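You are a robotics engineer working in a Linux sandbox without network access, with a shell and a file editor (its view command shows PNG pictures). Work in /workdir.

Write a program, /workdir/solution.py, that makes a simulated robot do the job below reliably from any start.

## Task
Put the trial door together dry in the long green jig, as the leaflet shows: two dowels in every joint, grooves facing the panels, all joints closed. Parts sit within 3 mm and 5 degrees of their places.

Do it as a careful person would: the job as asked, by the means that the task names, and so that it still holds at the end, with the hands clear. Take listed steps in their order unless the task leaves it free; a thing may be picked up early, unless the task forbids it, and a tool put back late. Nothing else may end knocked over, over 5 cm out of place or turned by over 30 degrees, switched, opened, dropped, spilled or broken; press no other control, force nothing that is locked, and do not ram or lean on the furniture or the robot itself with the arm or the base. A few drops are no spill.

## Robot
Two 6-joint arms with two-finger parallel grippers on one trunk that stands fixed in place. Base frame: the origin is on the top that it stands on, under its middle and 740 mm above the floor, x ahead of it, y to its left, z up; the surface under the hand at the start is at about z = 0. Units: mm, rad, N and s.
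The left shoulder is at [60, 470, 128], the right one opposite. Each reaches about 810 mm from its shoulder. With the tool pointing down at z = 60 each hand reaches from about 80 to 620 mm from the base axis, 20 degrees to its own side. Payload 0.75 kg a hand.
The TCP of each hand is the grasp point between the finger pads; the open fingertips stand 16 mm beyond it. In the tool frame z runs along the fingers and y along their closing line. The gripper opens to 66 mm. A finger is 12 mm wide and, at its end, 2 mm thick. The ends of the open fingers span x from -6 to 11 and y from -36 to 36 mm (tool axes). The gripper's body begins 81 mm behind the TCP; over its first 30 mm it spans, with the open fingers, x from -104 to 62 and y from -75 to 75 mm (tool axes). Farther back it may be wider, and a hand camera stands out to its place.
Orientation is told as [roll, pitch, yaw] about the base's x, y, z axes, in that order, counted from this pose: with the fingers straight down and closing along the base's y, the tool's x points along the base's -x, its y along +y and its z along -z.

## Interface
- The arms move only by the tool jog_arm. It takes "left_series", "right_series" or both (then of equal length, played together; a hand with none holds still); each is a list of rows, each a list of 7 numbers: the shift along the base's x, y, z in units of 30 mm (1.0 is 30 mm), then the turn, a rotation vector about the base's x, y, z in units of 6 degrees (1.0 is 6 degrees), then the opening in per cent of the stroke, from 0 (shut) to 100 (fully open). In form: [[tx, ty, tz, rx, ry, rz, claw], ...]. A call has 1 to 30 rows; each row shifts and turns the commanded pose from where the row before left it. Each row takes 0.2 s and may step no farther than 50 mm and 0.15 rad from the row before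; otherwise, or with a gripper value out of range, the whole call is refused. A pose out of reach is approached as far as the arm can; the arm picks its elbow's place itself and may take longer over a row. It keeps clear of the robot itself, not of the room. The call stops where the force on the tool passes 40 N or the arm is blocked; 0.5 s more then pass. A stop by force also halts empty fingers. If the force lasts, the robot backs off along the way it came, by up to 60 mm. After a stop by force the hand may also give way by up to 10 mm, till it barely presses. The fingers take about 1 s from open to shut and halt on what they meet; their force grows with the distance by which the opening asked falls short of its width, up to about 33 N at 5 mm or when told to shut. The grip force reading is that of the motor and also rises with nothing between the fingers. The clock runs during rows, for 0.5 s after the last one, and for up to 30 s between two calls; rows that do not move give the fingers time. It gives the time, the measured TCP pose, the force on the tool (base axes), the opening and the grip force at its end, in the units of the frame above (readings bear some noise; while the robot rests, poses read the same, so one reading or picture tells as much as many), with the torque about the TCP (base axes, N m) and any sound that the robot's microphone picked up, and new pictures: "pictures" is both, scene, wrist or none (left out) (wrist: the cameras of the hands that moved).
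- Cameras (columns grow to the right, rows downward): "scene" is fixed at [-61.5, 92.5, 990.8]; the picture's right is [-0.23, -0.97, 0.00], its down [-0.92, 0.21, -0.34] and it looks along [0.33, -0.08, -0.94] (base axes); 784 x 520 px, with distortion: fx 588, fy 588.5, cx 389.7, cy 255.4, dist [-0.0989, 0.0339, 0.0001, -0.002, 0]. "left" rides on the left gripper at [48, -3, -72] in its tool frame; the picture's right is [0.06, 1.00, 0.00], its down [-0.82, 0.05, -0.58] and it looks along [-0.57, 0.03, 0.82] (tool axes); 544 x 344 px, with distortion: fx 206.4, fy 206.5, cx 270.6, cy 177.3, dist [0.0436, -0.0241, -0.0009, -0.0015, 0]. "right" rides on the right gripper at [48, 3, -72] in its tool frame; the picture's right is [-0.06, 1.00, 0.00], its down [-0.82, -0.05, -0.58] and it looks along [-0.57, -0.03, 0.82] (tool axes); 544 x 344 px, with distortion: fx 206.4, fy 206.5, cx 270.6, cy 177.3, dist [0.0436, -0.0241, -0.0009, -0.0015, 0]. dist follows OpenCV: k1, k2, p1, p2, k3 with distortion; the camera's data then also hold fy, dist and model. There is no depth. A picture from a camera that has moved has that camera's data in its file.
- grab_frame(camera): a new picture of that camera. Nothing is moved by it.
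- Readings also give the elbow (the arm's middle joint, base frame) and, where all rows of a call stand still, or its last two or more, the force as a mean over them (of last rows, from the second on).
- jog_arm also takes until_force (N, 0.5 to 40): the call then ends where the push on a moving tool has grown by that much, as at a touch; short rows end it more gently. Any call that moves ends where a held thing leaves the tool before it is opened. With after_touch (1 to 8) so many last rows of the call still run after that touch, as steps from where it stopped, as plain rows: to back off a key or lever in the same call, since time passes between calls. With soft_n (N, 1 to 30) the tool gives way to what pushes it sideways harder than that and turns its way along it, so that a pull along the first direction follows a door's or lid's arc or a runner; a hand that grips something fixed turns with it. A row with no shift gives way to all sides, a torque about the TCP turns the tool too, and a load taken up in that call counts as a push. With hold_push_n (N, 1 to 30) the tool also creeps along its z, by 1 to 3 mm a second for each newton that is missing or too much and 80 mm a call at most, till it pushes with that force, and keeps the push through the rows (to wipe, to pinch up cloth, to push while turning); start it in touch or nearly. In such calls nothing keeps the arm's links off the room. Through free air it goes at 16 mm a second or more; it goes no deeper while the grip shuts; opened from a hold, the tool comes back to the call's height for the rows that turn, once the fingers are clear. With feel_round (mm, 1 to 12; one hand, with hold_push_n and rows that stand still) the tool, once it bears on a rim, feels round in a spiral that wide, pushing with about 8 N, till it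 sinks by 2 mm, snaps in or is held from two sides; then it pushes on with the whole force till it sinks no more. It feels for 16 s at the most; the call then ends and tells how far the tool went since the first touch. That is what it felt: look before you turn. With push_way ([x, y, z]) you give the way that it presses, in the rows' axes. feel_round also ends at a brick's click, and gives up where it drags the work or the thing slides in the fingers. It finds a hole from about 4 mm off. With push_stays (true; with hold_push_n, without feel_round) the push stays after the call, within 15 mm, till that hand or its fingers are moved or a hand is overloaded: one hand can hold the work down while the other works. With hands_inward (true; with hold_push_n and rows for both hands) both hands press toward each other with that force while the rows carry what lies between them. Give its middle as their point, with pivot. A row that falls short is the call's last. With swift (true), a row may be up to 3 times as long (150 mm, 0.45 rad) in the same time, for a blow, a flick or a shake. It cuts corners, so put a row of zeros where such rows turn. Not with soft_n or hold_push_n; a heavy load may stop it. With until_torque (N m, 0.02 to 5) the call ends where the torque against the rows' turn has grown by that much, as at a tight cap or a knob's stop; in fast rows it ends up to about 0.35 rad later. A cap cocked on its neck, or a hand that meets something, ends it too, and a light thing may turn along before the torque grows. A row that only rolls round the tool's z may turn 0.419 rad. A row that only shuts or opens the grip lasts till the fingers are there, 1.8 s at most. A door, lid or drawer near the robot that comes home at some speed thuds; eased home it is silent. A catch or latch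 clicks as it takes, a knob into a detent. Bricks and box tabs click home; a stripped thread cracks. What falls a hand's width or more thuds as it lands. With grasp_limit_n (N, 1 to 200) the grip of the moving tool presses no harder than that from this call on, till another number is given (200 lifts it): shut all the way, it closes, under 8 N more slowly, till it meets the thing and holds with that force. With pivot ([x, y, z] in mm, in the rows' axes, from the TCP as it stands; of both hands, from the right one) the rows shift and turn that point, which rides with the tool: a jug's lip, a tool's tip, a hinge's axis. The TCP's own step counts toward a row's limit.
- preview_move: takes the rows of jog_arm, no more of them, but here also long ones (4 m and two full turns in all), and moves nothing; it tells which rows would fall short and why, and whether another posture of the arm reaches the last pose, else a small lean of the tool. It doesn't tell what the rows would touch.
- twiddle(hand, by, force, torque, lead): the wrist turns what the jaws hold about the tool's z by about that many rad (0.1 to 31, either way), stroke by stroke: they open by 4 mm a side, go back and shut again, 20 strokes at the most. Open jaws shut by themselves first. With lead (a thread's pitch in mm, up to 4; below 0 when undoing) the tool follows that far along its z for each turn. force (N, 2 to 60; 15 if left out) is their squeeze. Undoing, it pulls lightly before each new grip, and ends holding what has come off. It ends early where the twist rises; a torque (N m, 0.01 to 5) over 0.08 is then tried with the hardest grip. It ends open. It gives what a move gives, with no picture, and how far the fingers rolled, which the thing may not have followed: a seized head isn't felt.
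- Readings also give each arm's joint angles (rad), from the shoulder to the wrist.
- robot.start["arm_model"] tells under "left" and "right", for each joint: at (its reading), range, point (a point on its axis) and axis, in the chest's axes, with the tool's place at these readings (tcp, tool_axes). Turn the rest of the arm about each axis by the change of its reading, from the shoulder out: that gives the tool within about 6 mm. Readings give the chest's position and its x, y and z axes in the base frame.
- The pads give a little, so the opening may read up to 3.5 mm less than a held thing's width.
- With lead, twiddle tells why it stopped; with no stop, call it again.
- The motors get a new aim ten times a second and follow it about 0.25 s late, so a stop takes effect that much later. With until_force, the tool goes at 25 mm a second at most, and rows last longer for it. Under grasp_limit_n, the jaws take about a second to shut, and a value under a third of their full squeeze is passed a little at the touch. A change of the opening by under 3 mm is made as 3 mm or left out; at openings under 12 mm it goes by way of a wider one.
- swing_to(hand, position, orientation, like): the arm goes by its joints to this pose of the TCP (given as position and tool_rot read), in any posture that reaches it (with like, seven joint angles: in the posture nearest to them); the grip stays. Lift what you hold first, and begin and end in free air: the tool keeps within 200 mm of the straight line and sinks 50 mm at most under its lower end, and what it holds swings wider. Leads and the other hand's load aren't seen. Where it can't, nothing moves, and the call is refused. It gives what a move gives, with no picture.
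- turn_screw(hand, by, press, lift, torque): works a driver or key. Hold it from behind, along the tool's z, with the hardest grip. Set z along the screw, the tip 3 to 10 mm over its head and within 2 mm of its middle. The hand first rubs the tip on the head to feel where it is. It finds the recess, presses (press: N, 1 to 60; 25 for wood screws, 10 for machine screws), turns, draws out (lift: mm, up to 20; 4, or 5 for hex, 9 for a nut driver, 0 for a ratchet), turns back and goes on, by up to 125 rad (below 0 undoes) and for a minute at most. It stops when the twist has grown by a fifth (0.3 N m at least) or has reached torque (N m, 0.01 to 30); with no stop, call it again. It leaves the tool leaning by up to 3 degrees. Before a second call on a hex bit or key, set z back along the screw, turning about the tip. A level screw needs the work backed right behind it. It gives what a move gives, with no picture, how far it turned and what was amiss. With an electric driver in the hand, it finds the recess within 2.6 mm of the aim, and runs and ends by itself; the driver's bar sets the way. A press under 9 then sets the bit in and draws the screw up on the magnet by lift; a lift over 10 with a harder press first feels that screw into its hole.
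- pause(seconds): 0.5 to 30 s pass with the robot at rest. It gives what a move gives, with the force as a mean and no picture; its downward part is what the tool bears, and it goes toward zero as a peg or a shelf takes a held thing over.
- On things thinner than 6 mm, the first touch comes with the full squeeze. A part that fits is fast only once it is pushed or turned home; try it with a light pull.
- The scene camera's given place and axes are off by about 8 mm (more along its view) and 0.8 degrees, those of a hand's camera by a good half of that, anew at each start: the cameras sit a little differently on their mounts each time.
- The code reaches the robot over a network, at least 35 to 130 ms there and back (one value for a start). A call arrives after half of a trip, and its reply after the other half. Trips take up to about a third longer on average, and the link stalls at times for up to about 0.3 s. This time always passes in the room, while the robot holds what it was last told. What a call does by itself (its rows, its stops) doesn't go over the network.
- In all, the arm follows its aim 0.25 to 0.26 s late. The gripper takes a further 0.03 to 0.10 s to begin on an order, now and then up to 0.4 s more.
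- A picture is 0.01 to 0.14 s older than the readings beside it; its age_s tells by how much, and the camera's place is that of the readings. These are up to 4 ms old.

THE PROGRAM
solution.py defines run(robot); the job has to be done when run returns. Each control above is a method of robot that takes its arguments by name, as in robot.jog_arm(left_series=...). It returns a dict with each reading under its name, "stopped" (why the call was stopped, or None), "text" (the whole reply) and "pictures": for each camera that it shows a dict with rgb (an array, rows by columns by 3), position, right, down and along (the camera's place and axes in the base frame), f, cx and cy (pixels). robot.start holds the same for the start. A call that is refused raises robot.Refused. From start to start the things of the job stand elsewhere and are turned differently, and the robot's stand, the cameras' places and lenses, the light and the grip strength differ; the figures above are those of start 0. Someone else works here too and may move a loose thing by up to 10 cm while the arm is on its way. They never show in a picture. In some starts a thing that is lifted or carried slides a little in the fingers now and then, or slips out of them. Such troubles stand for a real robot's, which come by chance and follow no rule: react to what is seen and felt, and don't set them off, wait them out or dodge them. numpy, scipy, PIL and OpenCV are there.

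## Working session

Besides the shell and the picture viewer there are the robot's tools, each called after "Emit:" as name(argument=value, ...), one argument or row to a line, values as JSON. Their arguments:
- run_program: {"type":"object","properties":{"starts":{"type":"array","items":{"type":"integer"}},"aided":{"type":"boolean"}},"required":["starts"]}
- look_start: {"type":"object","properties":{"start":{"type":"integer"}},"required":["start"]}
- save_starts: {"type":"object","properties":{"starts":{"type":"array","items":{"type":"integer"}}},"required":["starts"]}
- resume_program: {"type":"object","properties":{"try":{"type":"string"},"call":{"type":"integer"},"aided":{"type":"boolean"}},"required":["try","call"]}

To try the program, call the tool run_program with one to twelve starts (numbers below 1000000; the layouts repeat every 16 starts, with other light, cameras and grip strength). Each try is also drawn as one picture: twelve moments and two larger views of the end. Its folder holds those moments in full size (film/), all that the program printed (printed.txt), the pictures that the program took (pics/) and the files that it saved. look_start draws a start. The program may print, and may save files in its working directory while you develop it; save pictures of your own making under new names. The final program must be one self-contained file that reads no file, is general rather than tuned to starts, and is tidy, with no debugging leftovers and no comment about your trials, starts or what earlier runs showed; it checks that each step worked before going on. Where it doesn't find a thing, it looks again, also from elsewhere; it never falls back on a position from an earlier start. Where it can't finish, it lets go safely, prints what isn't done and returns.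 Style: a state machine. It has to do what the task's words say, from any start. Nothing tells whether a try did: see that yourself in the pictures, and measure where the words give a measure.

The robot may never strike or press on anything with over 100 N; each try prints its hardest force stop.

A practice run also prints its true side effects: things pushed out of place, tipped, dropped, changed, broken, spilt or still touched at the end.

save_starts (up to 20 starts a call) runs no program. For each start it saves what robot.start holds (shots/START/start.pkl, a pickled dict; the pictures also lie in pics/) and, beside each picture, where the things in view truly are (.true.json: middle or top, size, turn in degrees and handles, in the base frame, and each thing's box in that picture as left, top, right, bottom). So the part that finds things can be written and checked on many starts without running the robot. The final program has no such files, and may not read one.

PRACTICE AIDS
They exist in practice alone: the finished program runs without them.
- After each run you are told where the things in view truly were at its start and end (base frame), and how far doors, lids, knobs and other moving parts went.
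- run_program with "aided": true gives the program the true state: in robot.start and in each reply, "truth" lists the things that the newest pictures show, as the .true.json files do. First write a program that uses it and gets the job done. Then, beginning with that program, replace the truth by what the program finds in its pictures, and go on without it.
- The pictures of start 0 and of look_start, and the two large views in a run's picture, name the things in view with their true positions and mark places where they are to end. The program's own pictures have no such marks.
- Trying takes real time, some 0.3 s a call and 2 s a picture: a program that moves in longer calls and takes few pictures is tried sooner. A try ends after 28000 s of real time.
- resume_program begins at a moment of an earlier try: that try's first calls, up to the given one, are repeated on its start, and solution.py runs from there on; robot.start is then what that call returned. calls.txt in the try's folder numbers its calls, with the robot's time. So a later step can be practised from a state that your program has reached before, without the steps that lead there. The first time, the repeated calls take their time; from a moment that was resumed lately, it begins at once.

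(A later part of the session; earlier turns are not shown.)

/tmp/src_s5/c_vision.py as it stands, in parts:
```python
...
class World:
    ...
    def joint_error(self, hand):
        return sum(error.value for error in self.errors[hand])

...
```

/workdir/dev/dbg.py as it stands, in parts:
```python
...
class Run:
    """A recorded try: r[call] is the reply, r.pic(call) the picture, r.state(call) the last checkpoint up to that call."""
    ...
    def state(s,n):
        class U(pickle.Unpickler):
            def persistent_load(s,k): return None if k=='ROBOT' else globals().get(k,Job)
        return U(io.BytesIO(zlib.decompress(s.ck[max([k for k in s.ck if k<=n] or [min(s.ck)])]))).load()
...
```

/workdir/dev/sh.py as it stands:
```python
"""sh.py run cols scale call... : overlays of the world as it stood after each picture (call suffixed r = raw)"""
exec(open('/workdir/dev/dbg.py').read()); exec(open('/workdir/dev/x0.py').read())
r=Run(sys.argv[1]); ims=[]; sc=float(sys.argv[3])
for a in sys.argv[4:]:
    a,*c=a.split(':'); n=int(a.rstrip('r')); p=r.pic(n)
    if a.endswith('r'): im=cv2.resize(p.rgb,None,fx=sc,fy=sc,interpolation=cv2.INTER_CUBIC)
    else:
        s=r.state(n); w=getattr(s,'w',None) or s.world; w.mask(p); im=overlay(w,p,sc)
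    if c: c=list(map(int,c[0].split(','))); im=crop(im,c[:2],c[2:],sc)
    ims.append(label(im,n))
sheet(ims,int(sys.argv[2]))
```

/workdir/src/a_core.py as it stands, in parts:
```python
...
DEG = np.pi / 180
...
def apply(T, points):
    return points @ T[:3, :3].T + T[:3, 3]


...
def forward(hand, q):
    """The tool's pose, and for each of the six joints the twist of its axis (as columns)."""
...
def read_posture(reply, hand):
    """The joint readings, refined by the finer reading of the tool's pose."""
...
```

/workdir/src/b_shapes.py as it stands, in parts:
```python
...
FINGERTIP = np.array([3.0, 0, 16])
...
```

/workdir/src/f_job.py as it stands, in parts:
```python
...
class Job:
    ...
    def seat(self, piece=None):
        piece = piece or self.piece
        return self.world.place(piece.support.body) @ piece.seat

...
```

View /workdir/pics/b.png

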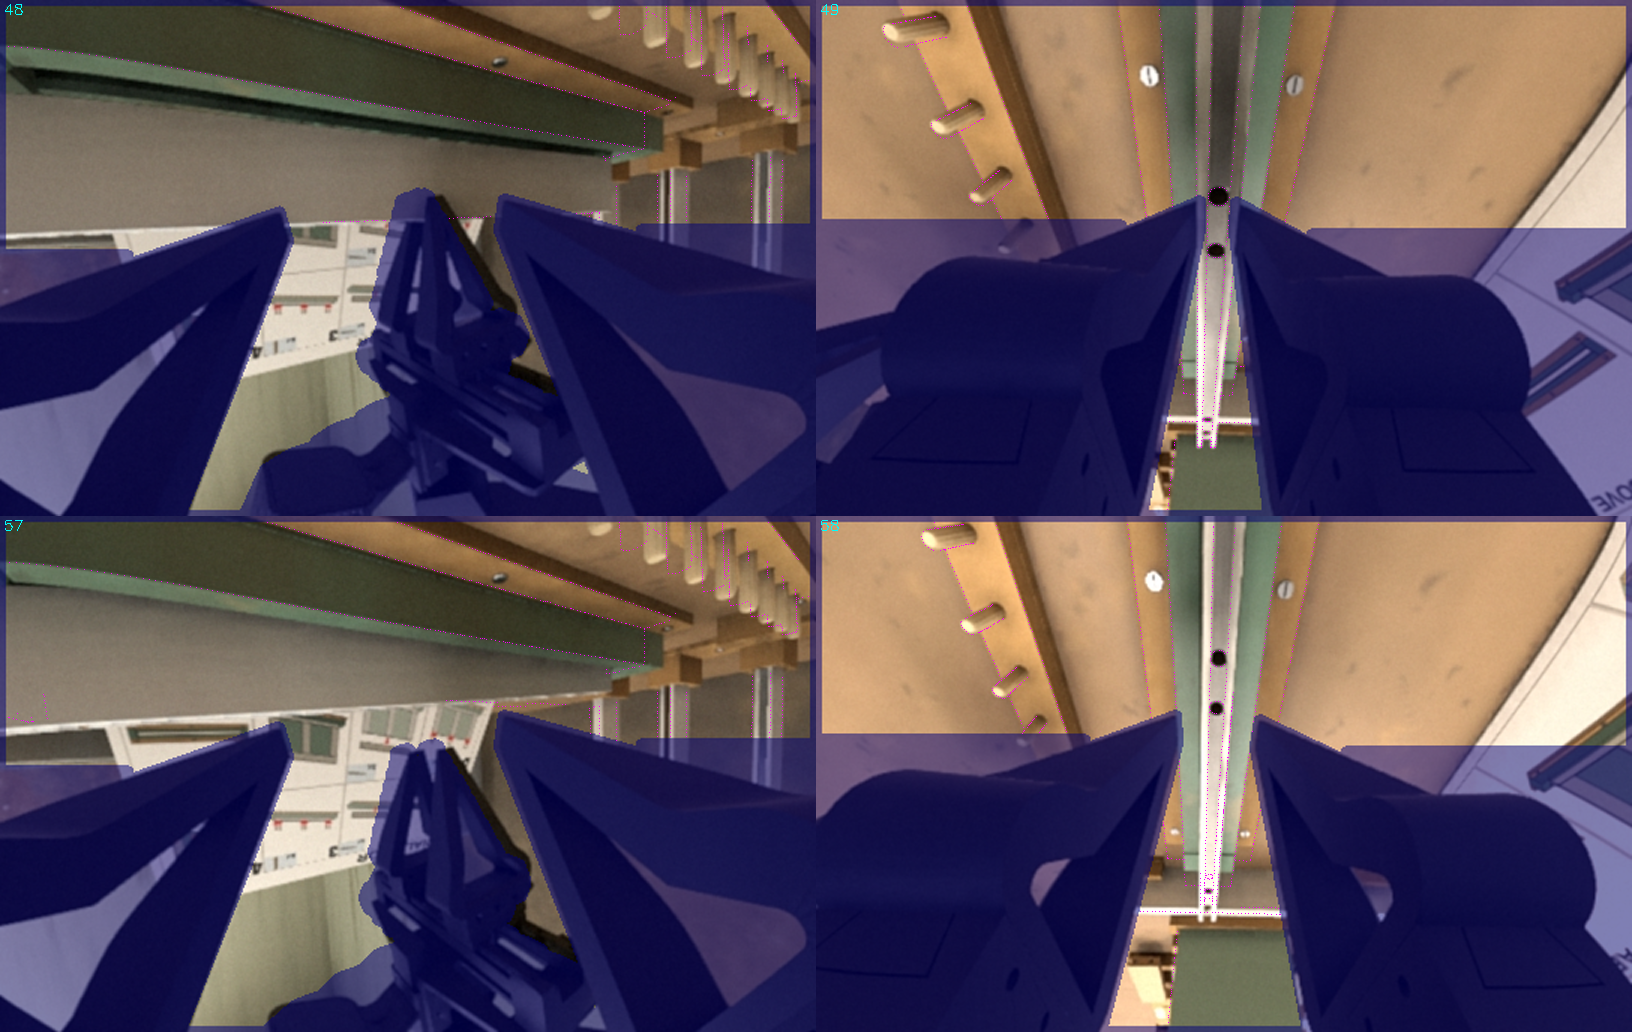

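```bash
cd /workdir && cat > dev/lq <<'E'
#!/bin/bash
# lq run from to: terse log
/workdir/dev/lr $1 $2 $3 130 | grep -v 'lead\|nudge\| grip\| look\|width\| watch\|## [cglprs][ahroeul][aeilorswc]' 
E
chmod +x dev/lq; dev/lq 028_start3 345 585; echo; dev/lq 028_start5 305 520
```

```text
[346] press right 0 0.0 26 [-0. -0.71 1.05] [-2.7 -1.8 25.3]
[348] RESULT dowel under the right stile [-0.02 -0. 1.05 0. 0. 0. ] 1
[359] held 55 [ 0. -1.26 1.05 -0.28 -0. -0. ]
[366] held [ 0.64 -0.08 1.35 -0.23 -0.22 -0.11]
[372] align [ 0.02 1.62 0. 0.13 -0.39 -0.32]
[378] align [ 0.07 0.63 -0.02 -0.22 0.27 0.03]
[382] align [ 0.2 0.11 -0.53 -0.33 0.13 -0.24]
[383] lower [-0.41 -0.29 18.21 -0.4 0.19 -0.37] [-2. 3.3 -0.8]
[384] lower 0 [-0.36 1.35 14.16 0.09 0.41 -0.21] [-4.34 7.2 2.53]
[385] pushed [-0.41 1.09 13.07 0.09 -0.42 -0.4 ] [-1.57 0.86] [ 4.38 -6.46 7.23]
[386] pushed [0.17 2.31 3.54 0.65 0.54 0.13] [1.69 0.48] [ 3.5 -4.6 11.4]
[387] pushed [-1.74 3.73 3.69 0.41 -0.27 -0.51] [-2.47 2.61] [ 3.5 -6.2 6. ]
[390] seen [ 0.22 -0.12 3.66 -1.07 -0.71 -0.53]
[395] RESULT right stile [-1.29 2.6 3.58 -0.82 -0.43 -0.02] 0.9
[395] TROUBLE check the part is not home
[400] press left 54 0.0 14 [-2.68 -0.39 1.79] [ 2.5 -5.2 18.6]
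[406] press left 54 0.0 18 [-3.78 1.15 1.38] [-1. 2.5 18.9]
[411] press left 54 0.0 22 [-4.28 1.71 1.29] [-2.7 5.2 20.9]
[415] press left 54 0.0 26 [-3.64 2.95 1.11] [-7.3 10.2 22.2]
[419] RESULT right stile [-1.1 2.36 1.08 -0.76 -0.38 0.05] 0.9
[431] held 55 [-0.86 0.38 0.68 -0.11 0.24 0.03]
[438] held [ 0.99 -0.9 1.13 -0.58 -0.4 -0.24]
[444] align [ 1.88 -2.56 0.31 -0.75 0.41 -0.1 ]
[450] align [ 1.05 -3.21 0.7 -0.57 0.15 -0.08]
[454] align [ 0.67 -3.22 2. -0.96 0.22 -0.04]
[458] align [ 0.5 -2.5 0.87 -0.71 0.13 -0.27]
[462] align [-0.65 -2.17 1.13 -0.81 0.34 -0.18]
[464] slid [-0.41 -0.5 3.73 -2.85 -0.07 0.07] [ 6.7 11. 5.5]
[466] slid [-0.86 1.58 2.96 -2.37 0.57 -0.07]
[469] swung [-2.08 -0.62 1.12 0.07 0.6 -0.01] [-0.52 -0.81 1.21 0.07 0.6 -0.01] [5.33 7.61 2.89]
[475] align [-1.32 0.49 0.22 -0.29 0.24 -0.19]
[481] align [-2.53 1.72 0.01 -0.48 0.24 0.19]
[487] align [-1.05 3.3 0.51 0.21 0.39 -0. ]
[493] align [ 0.07 1.39 0.01 -0.26 -0.01 0.12]
[499] align [-1.61 -0.04 0.01 -0.4 0.46 -0.03]
[503] align [-0.07 0.41 0.01 -0.32 0.22 0.07]
[504] lower [-0.76 1.1 5.61 -0.16 0.13 0.11] [-0.4 -0.8 4.3]
[505] lower 0 [-1.9 0.6 3.11 -0.47 0.29 0.15] [0.78 1.57 6.01]
[506] pushed [-2.62 0.82 0.5 0.22 0.06 0.12] [-2.43 0.14] [5.1 9.53 9.52]
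[511] RESULT right panel [-1.84 0.05 3.76 -0.09 -0.47 -0.01] 0.57
[511] TROUBLE check the part is not home
[517] press right 0 0.0 14 [-0.18 2.31 0.64] [ 4. 6.6 23.1]
[521] RESULT right panel [-1.96 0.26 -0.29 -0.15 -0.6 -0.02] 0.7
[536] held 55 [-1.62 1.94 0.33 0.67 0.54 0.12]
[543] held [-1.47 1.95 0.32 0.68 0.5 0.13]
[546] align [ 0.41 0.5 0.56 -0.45 -0.24 -0.06]
[548] slid [ 1.46 -4.04 3.21 -3.46 -0.1 -0.28] [-6.1 12.9 -6.7]
[550] slid [-0.24 -1.08 2.68 -2.48 0.04 -0.16]
[553] swung [ 0.13 -0.69 -4.79 0.53 1.02 -0.29] [ 2.78 -2.02 -4.63 0.53 1.02 -0.29] [-5.47 11.08 -9.35]
[556] align [-0.29 -0.12 -1.18 0.61 0.5 -0.55]
[557] lower [ 0.03 1.24 19.99 0.74 0.59 -0.44] [-3.4 5.4 -0.9]
[558] lower 0 [-0.02 2.66 17.53 1.16 0.8 -0.48] [-0.8 1.53 4.12]
[559] pushed [-0.68 2.37 15.28 0.44 0.13 -0.04] [-0.29 1.12] [ 5.8 -10.69 10.91]
[560] pushed [-1.33 4.03 14.89 0.26 0.15 -0.06] [-0.92 3.29] [ 0.7 -3.6 0. ]
[563] seen [-0.45 1.4 16.17 -0.73 -0.76 -0.45]
[568] RESULT muntin [-2.22 1.55 15.38 -0.49 -0.46 -0.1 ] 0.81
[568] TROUBLE check the part is not home
[578] press left 21 0.0 14 [ 0.36 2.43 11.25] [-4.3 7.1 10.4]
[583] press left 21 0.0 18 [ 1.12 2.9 -19.51] [-0.1 0.8 0.7]
[585] TROUBLE press the fingers found nothing to press on
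[585] ## give_up muntin t=1084
[585] real 1486.4190456867218

[308] press right 0 0.0 18 [-0.33 -0.55 1.18] [-3.3 -4.5 18.7]
[310] RESULT dowel under the right stile [-0.02 -0. 1.18 0. 0. 0. ] 1
[324] held 55 [ 0. -0.04 0.12 0.28 -0. 0. ]
[331] held [-0.04 0.72 1.54 0.31 -0.03 -0.28]
[337] align [ 1.01 0.53 0.32 0.5 -0.3 -0.54]
[343] align [ 1.34 0.63 0.17 0.58 -0.23 -0.33]
[346] align [-0.24 0.25 0.48 0.57 0.04 -0.3 ]
[347] lower [-0.69 -0.22 23.69 0.21 -0.08 -0.31] [-2.4 5. 2.8]
[348] lower 0 [-1.14 0.51 22.48 0.41 0.03 -0.35] [-1.62 3.11 5.02]
[349] lower 1.2 [-1.25 0.38 21.1 0.57 0.23 -0.52] [-5.4 9.2 -0.8]
[350] lower 2.0 [-1.06 -1.22 19.58 0.51 0.38 -0.66] [ 1.7 -3.8 8. ]
[350] TROUBLE lower the part does not enter
[359] align [-0.06 -0.18 -0.76 0.55 0.12 -0.31]
[360] lower [-0.41 0.31 15.12 0.94 0.27 -0.42] [-5.3 9.4 -6.7]
[361] lower 0 [-0.19 0.43 13.8 1.05 0.35 -0.37] [-4.86 8.93 2.83]
[362] pushed [-1.39 1.19 13.93 0.11 -0.07 -0.5 ] [-1.57 0.88] [ 6.29 -10.6 9.38]
[363] pushed [-1.79 -0.02 10.54 0.02 0.3 -0.17] [-0.9 -0.07] [ 1.2 -1.5 11.9]
[364] pushed [-2.13 3.87 10.08 0.33 0.12 -0.08] [-1.78 2.9 ] [-0.4 -0.2 3.9]
[367] seen [-0.29 -0.12 10.64 -0.89 -0.25 -0.06]
[372] RESULT right stile [-2.44 1.18 10.54 -0.59 -0.83 0.05] 0.93
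[372] TROUBLE check the part is not home
[377] press left 45 0.0 14 [-3.29 -0.91 1.89] [ 0.3 -0.9 13.3]
[382] press left 42 0.0 18 [-5.37 0.52 1.21] [-2. 2.5 20.7]
[387] press left 42 0.0 22 [-4.49 1.78 1.08] [-6.8 9.5 16.5]
[391] RESULT right stile [-1.48 0.64 1.01 -0.42 -0.56 0.09] 0.78
[403] held 55 [-0.63 2.9 -1.47 1.15 -0.01 -0.52]
[409] held [ 1.02 12.25 -2.55 4.18 -0.48 -0.23]
[413] align [ 2.48 1.24 -1.35 0.3 -0.02 0.26]
[419] align [-0.12 0.46 -4.25 0.26 -0.1 -0.23]
[425] align [-0.86 -1.29 -3.76 -0.02 0.25 -0.12]
[429] align [-0.05 -0.55 1.52 0.32 0.04 -0.01]
[431] slid [-1.08 -6.5 0.26 -3.8 0.23 -0.12] [ 7.5 11.7 4.3]
[433] slid [ 2.35 4.86 0.35 -0.37 -1.28 -0.48]
[436] swung [-0.36 -6.81 -1.41 -1.81 0.59 0.47] [ 1.17 -2.11 -1.42 -1.81 0.59 0.47] [4.88 7.46 1.57]
[442] align [-2.61 0.64 3.43 -0.29 0.41 0.13]
[448] align [-2.36 0.55 2.17 -0.43 -0.12 0.09]
[454] align [-2.16 -0.04 2.68 -0.37 0.21 0.31]
[460] align [-0.92 -0.5 1.79 -0.53 0.11 0.13]
[466] align [ 3.9 0.77 2.25 -0.11 -0.63 0.05]
[472] align [-1.12 -0.67 -0.25 -0.25 0.46 -0.1 ]
[472] TROUBLE poise the part cannot be brought into line
[480] held [ 4.72 20.38 -11.57 6.62 -1.64 0.12]
[486] align [-1.76 -5.2 -3.89 -1.29 0.51 0.09]
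[489] align [-2.2 -2.8 0.03 -0.56 0.14 -0.36]
[495] align [-2.65 -2.9 -1.94 -0.72 0.47 -0.47]
[499] align [-2.7 -1.82 -1.11 -0.47 0.71 -0.2 ]
[505] align [-0.92 -3. -1.1 -0.65 0.78 -0.19]
[511] align [-1.76 -2.22 -1.78 -0.28 0.57 0.06]
[511] TROUBLE slide the part cannot be brought into line
[519] held [ -6.15 11.94 -15.37 3.77 1.91 0.28]
```

```bash
cd /workdir && dev/lr 028_start5 395 436 | grep look; python3 dev/sh.py 028_start5 3 1.1 396 403 409 408 428 432
```

```text
[396] look right 0.77/205 0.94/82 0.83/151
[403] look right 0.76/198 0.95/80 0.58/99
[408] look left 0.76/86 0.00/0 0.86/217 1.00/21 0.00/0 0.73/402 0.57/205
[409] look right 0.94/93 0.92/61 0.58/65 0.53/15 0.00/0 0.00/0 0.49/100
[412] look left 0.77/84 0.00/0 0.74/219 0.94/16 0.00/0 0.65/329 0.52/192
[413] look right 0.96/89 0.97/67 0.55/47 0.00/0 0.00/0 0.00/0 0.39/113
[418] look left 0.71/85 0.00/0 0.76/224 0.75/12 0.00/0 0.70/323 0.43/187
[419] look right 0.95/91 0.96/77 0.00/0 0.00/0 0.00/0 0.00/0 0.26/112
[424] look left 0.71/85 0.00/0 0.67/223 0.92/13 0.00/0 0.76/267 0.41/203
[425] look right 0.95/88 0.95/77 0.48/29 0.00/0 0.00/0 0.00/0 0.37/90
[428] look left 0.73/86 0.00/0 0.91/225 0.83/23 0.00/0 0.76/283 0.49/199
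[429] look right 0.97/87 0.95/78 0.00/0 0.00/0 0.00/0 0.00/0 0.40/107
[432] look left 0.72/86 0.00/0 0.33/219 0.83/30 0.00/0 0.76/139 0.55/194
[433] look right 0.91/91 0.97/89 0.59/44 0.90/10 0.00/0 0.00/0 0.51/116
[435] look left 0.75/83 0.00/0 0.49/213 0.73/30 0.00/0 0.77/217 0.31/121
[436] look right 0.91/90 0.93/83 0.00/0 0.00/0 0.00/0 0.00/0 0.52/81
```

View /workdir/pics/a.png

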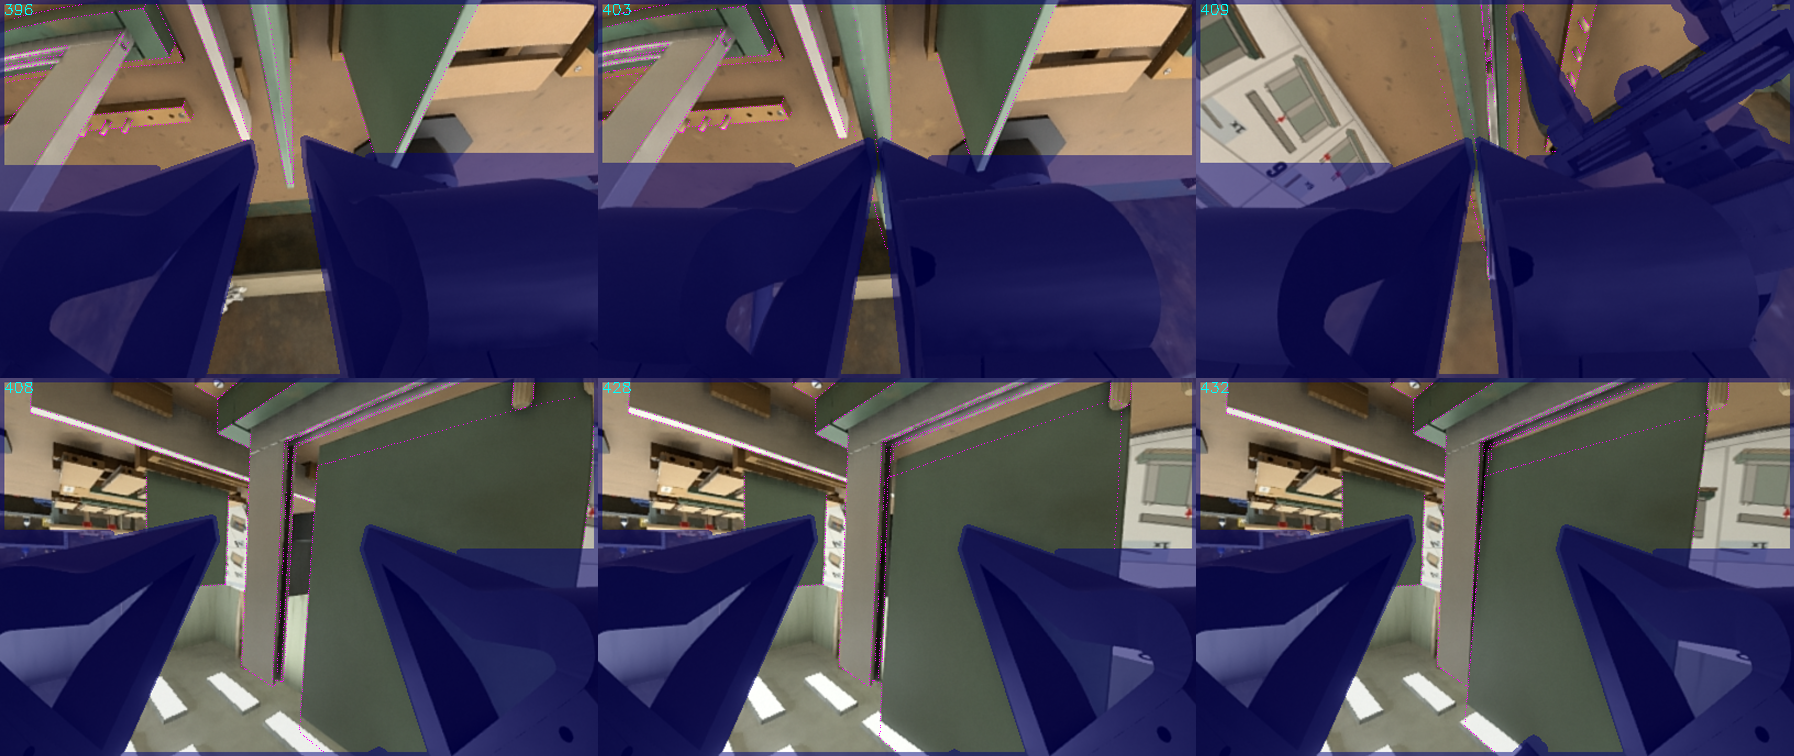

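```bash
cd /workdir && python3 - <<'E'
import cv2,numpy as np
ims=[cv2.imread('/workdir/runs/028_start%d/film.png'%s) for s in (1,3)]
print(ims[0].shape)
h=ims[0].shape[0]
cv2.imwrite('/workdir/pics/a.png',cv2.resize(np.vstack([i[int(h*0.58):] for i in ims]),None,fx=.8,fy=.8,interpolation=cv2.INTER_AREA))
E
```

```text
(1000, 1280, 3)
```

View /workdir/pics/a.png

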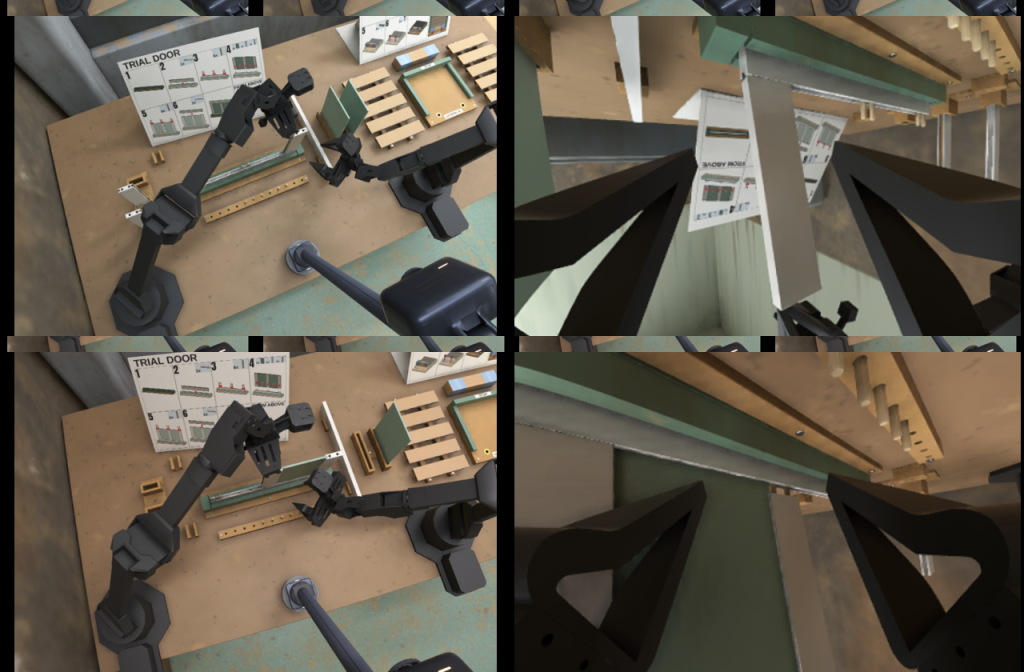

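```bash
cd /workdir && cat > dev/tip.py <<'E'
"""tip.py run from to: fingertip in the seat's axes, joint changes and command leads for each call"""
exec(open('/workdir/dev/dbg.py').read())
r=Run(sys.argv[1]); a,b=int(sys.argv[2]),int(sys.argv[3]); j=r.state(a); w=j.world; h=j.hand; e=w.joint_error(h); S=inv(j.seat()); q0=None
for n in range(a,b+1):
    d=r[n]
    if d['call']=='grab_frame': continue
    q=read_posture(d,h); T=forward(h,q+e)[0]; q0=q if q0 is None else q0
    print(n,d['call'][:3],len(d['args'].get(h+'_series',[])),np.round(apply(S@T,FINGERTIP)-j.piece.shape.size[2]*Z,1),np.round((q-q0)/DEG,1),np.round(d[h+'_ft_force'])); q0=q
E
python3 dev/tip.py 028_start3 574 583 | tr -s ' '; python3 dev/tip.py 028_start1 381 407 | tr -s ' '
```

```text
574 jog 4 [-3.7 -0.8 21.3] [0. 0. 0. 0. 0. 0.] [-3. 4. -5.]
575 jog 4 [-2.3 -0.1 19.7] [-0.2 0.2 -0. -0. 0.1 -0.2] [-2. 4. 0.]
576 jog 2 [-3.8 -0.8 16.5] [-0.1 0. 0.6 0.6 -0.4 0.1] [ 3. -5. 4.]
577 jog 2 [-3.9 -1. 16.2] [-0.1 -0.1 0.3 0.3 -0.2 -0.1] [-3. 5. -0.]
578 jog 29 [-2.5 -1.1 11.8] [-0.2 0.7 -0.4 0.1 0.4 -0. ] [-4. 7. 10.]
579 swi 0 [-1.3 -1.3 12.4] [-0.1 -0. -0.1 0. -0.1 -0.1] [ 4. -6. 6.]
580 jog 2 [-3.6 -1.9 16. ] [ 0.8 -0.9 0.8 -1.3 -0.9 0.4] [ 8. -12. 5.]
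581 jog 4 [-3.9 -1.2 13.7] [-0. 0. 0.3 0. -0. -0. ] [ 3. -6. 4.]
582 jog 2 [-3.4 -1.8 13.1] [ 0. 0. 0.1 -0. -0.3 -0. ] [ 2. -2. 4.]
583 jog 29 [ -1.8 -0.7 -19.1] [-0.2 2.9 0.7 -0.6 0.7 0.2] [-0. 1. 1.]
381 jog 2 [-0.5 -1.9 19. ] [0. 0. 0. 0. 0. 0.] [-3. 4. -3.]
382 jog 2 [-0.8 -2.4 19. ] [ 0. 0.1 -0.2 0.1 0.1 -0.1] [-6. 10. -2.]
383 jog 29 [-1.8 -2.4 15.4] [-0. 0.5 -0.4 0.2 0.7 -0. ] [-4. 5. 12.]
384 swi 0 [-1.5 -2.7 15.8] [-0. 0. -0.1 0. -0.1 -0. ] [-2. 3. -1.]
385 jog 2 [ 0.3 -0.8 19.3] [-0. -1.1 1.5 -0.4 -1.5 0.1] [ 9. -11. 5.]
386 jog 2 [-0.2 -1.9 18.5] [-0.1 -0. 0.4 0.7 -0.5 -0.9] [ 3. -4. 2.]
387 jog 2 [ 0.3 -1.9 16.9] [-0.1 0.1 -0. 0.1 0. -0.1] [-3. 5. -1.]
388 jog 29 [-0.6 -1.8 9.5] [-0. 0.7 -0.3 0.1 0.9 -0.4] [-2. 1. 16.]
389 swi 0 [-0.6 -1.2 9.9] [-0. 0. -0.2 -0.1 0.4 0.1] [-3. 6. -5.]
390 jog 2 [ 0.2 -0.8 13.6] [ 0.1 -0.8 0.9 -0.4 -1.2 0.5] [ 8. -12. 5.]
391 jog 2 [-0.1 -1.6 11.4] [ 0. -0. 0.6 0.3 -0.6 -0.2] [ 6. -8. 4.]
392 jog 2 [-0.3 -1.3 9.9] [-0. 0.1 -0. -0. 0.2 0. ] [-3. 6. -1.]
393 jog 29 [-1.2 -0.9 7.5] [ 0. 0.3 -0.3 -0. 0.6 -0. ] [ 2. -2. 24.]
394 swi 0 [-1.5 -0.2 8.2] [-0. -0. -0.2 -0. 0.4 0.1] [-3. 6. -4.]
395 jog 2 [ 0.1 -2.5 10. ] [ 0.1 -0. -0. -0.3 -0.9 -0.1] [ 8. -10. 4.]
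396 jog 2 [ 0.5 -3.5 8.8] [ 0.1 0.3 -0.4 -0.2 0.1 0.2] [-6. 8. -2.]
397 jog 29 [-1.7 -2.7 6. ] [ 0.1 0.3 -0.3 -0.1 0.9 -0. ] [-4. 6. 21.]
398 swi 0 [-1.2 -2.1 6.8] [-0.1 0. -0.2 -0.1 0.3 0.1] [-1. 4. 0.]
399 jog 2 [ 0.6 -0.9 10.4] [-0.1 -1.3 2. 0.2 -2.1 -0.3] [ 6. -10. 2.]
400 jog 4 [-0.5 -2. 9.5] [ 0. 0.2 0. 0.5 -0. -0.5] [-6. 8. -4.]
401 jog 2 [-0.8 -2.1 7.2] [0. 0.2 0. 0. 0.1 0. ] [-4. 7. -2.]
402 jog 29 [-5.9 -3.4 4.8] [ 0.4 0.4 -0.4 0. 0.9 0.3] [-4. 2. 26.]
403 swi 0 [-5.3 -4. 5.7] [-0. -0. 0. 0.2 -0.3 -0.2] [-0. -1. 2.]
404 jog 2 [ 0.7 -1.2 8.2] [-0.3 -0.5 0.3 -1. -0.6 0.6] [ 8. -12. 5.]
405 jog 4 [-0.3 -1.4 7.1] [ 0. -0.1 0.4 0.3 -0.3 -0.3] [-3. 5. -2.]
406 jog 2 [-0.6 -1.6 7.2] [-0. 0. 0. 0.2 -0. -0.2] [ 1. -2. 3.]
407 jog 29 [ 0.6 3.1 -58.6] [-0.1 4.6 1.4 -1.7 1.9 -0.2] [-1. 2. -0.]
```

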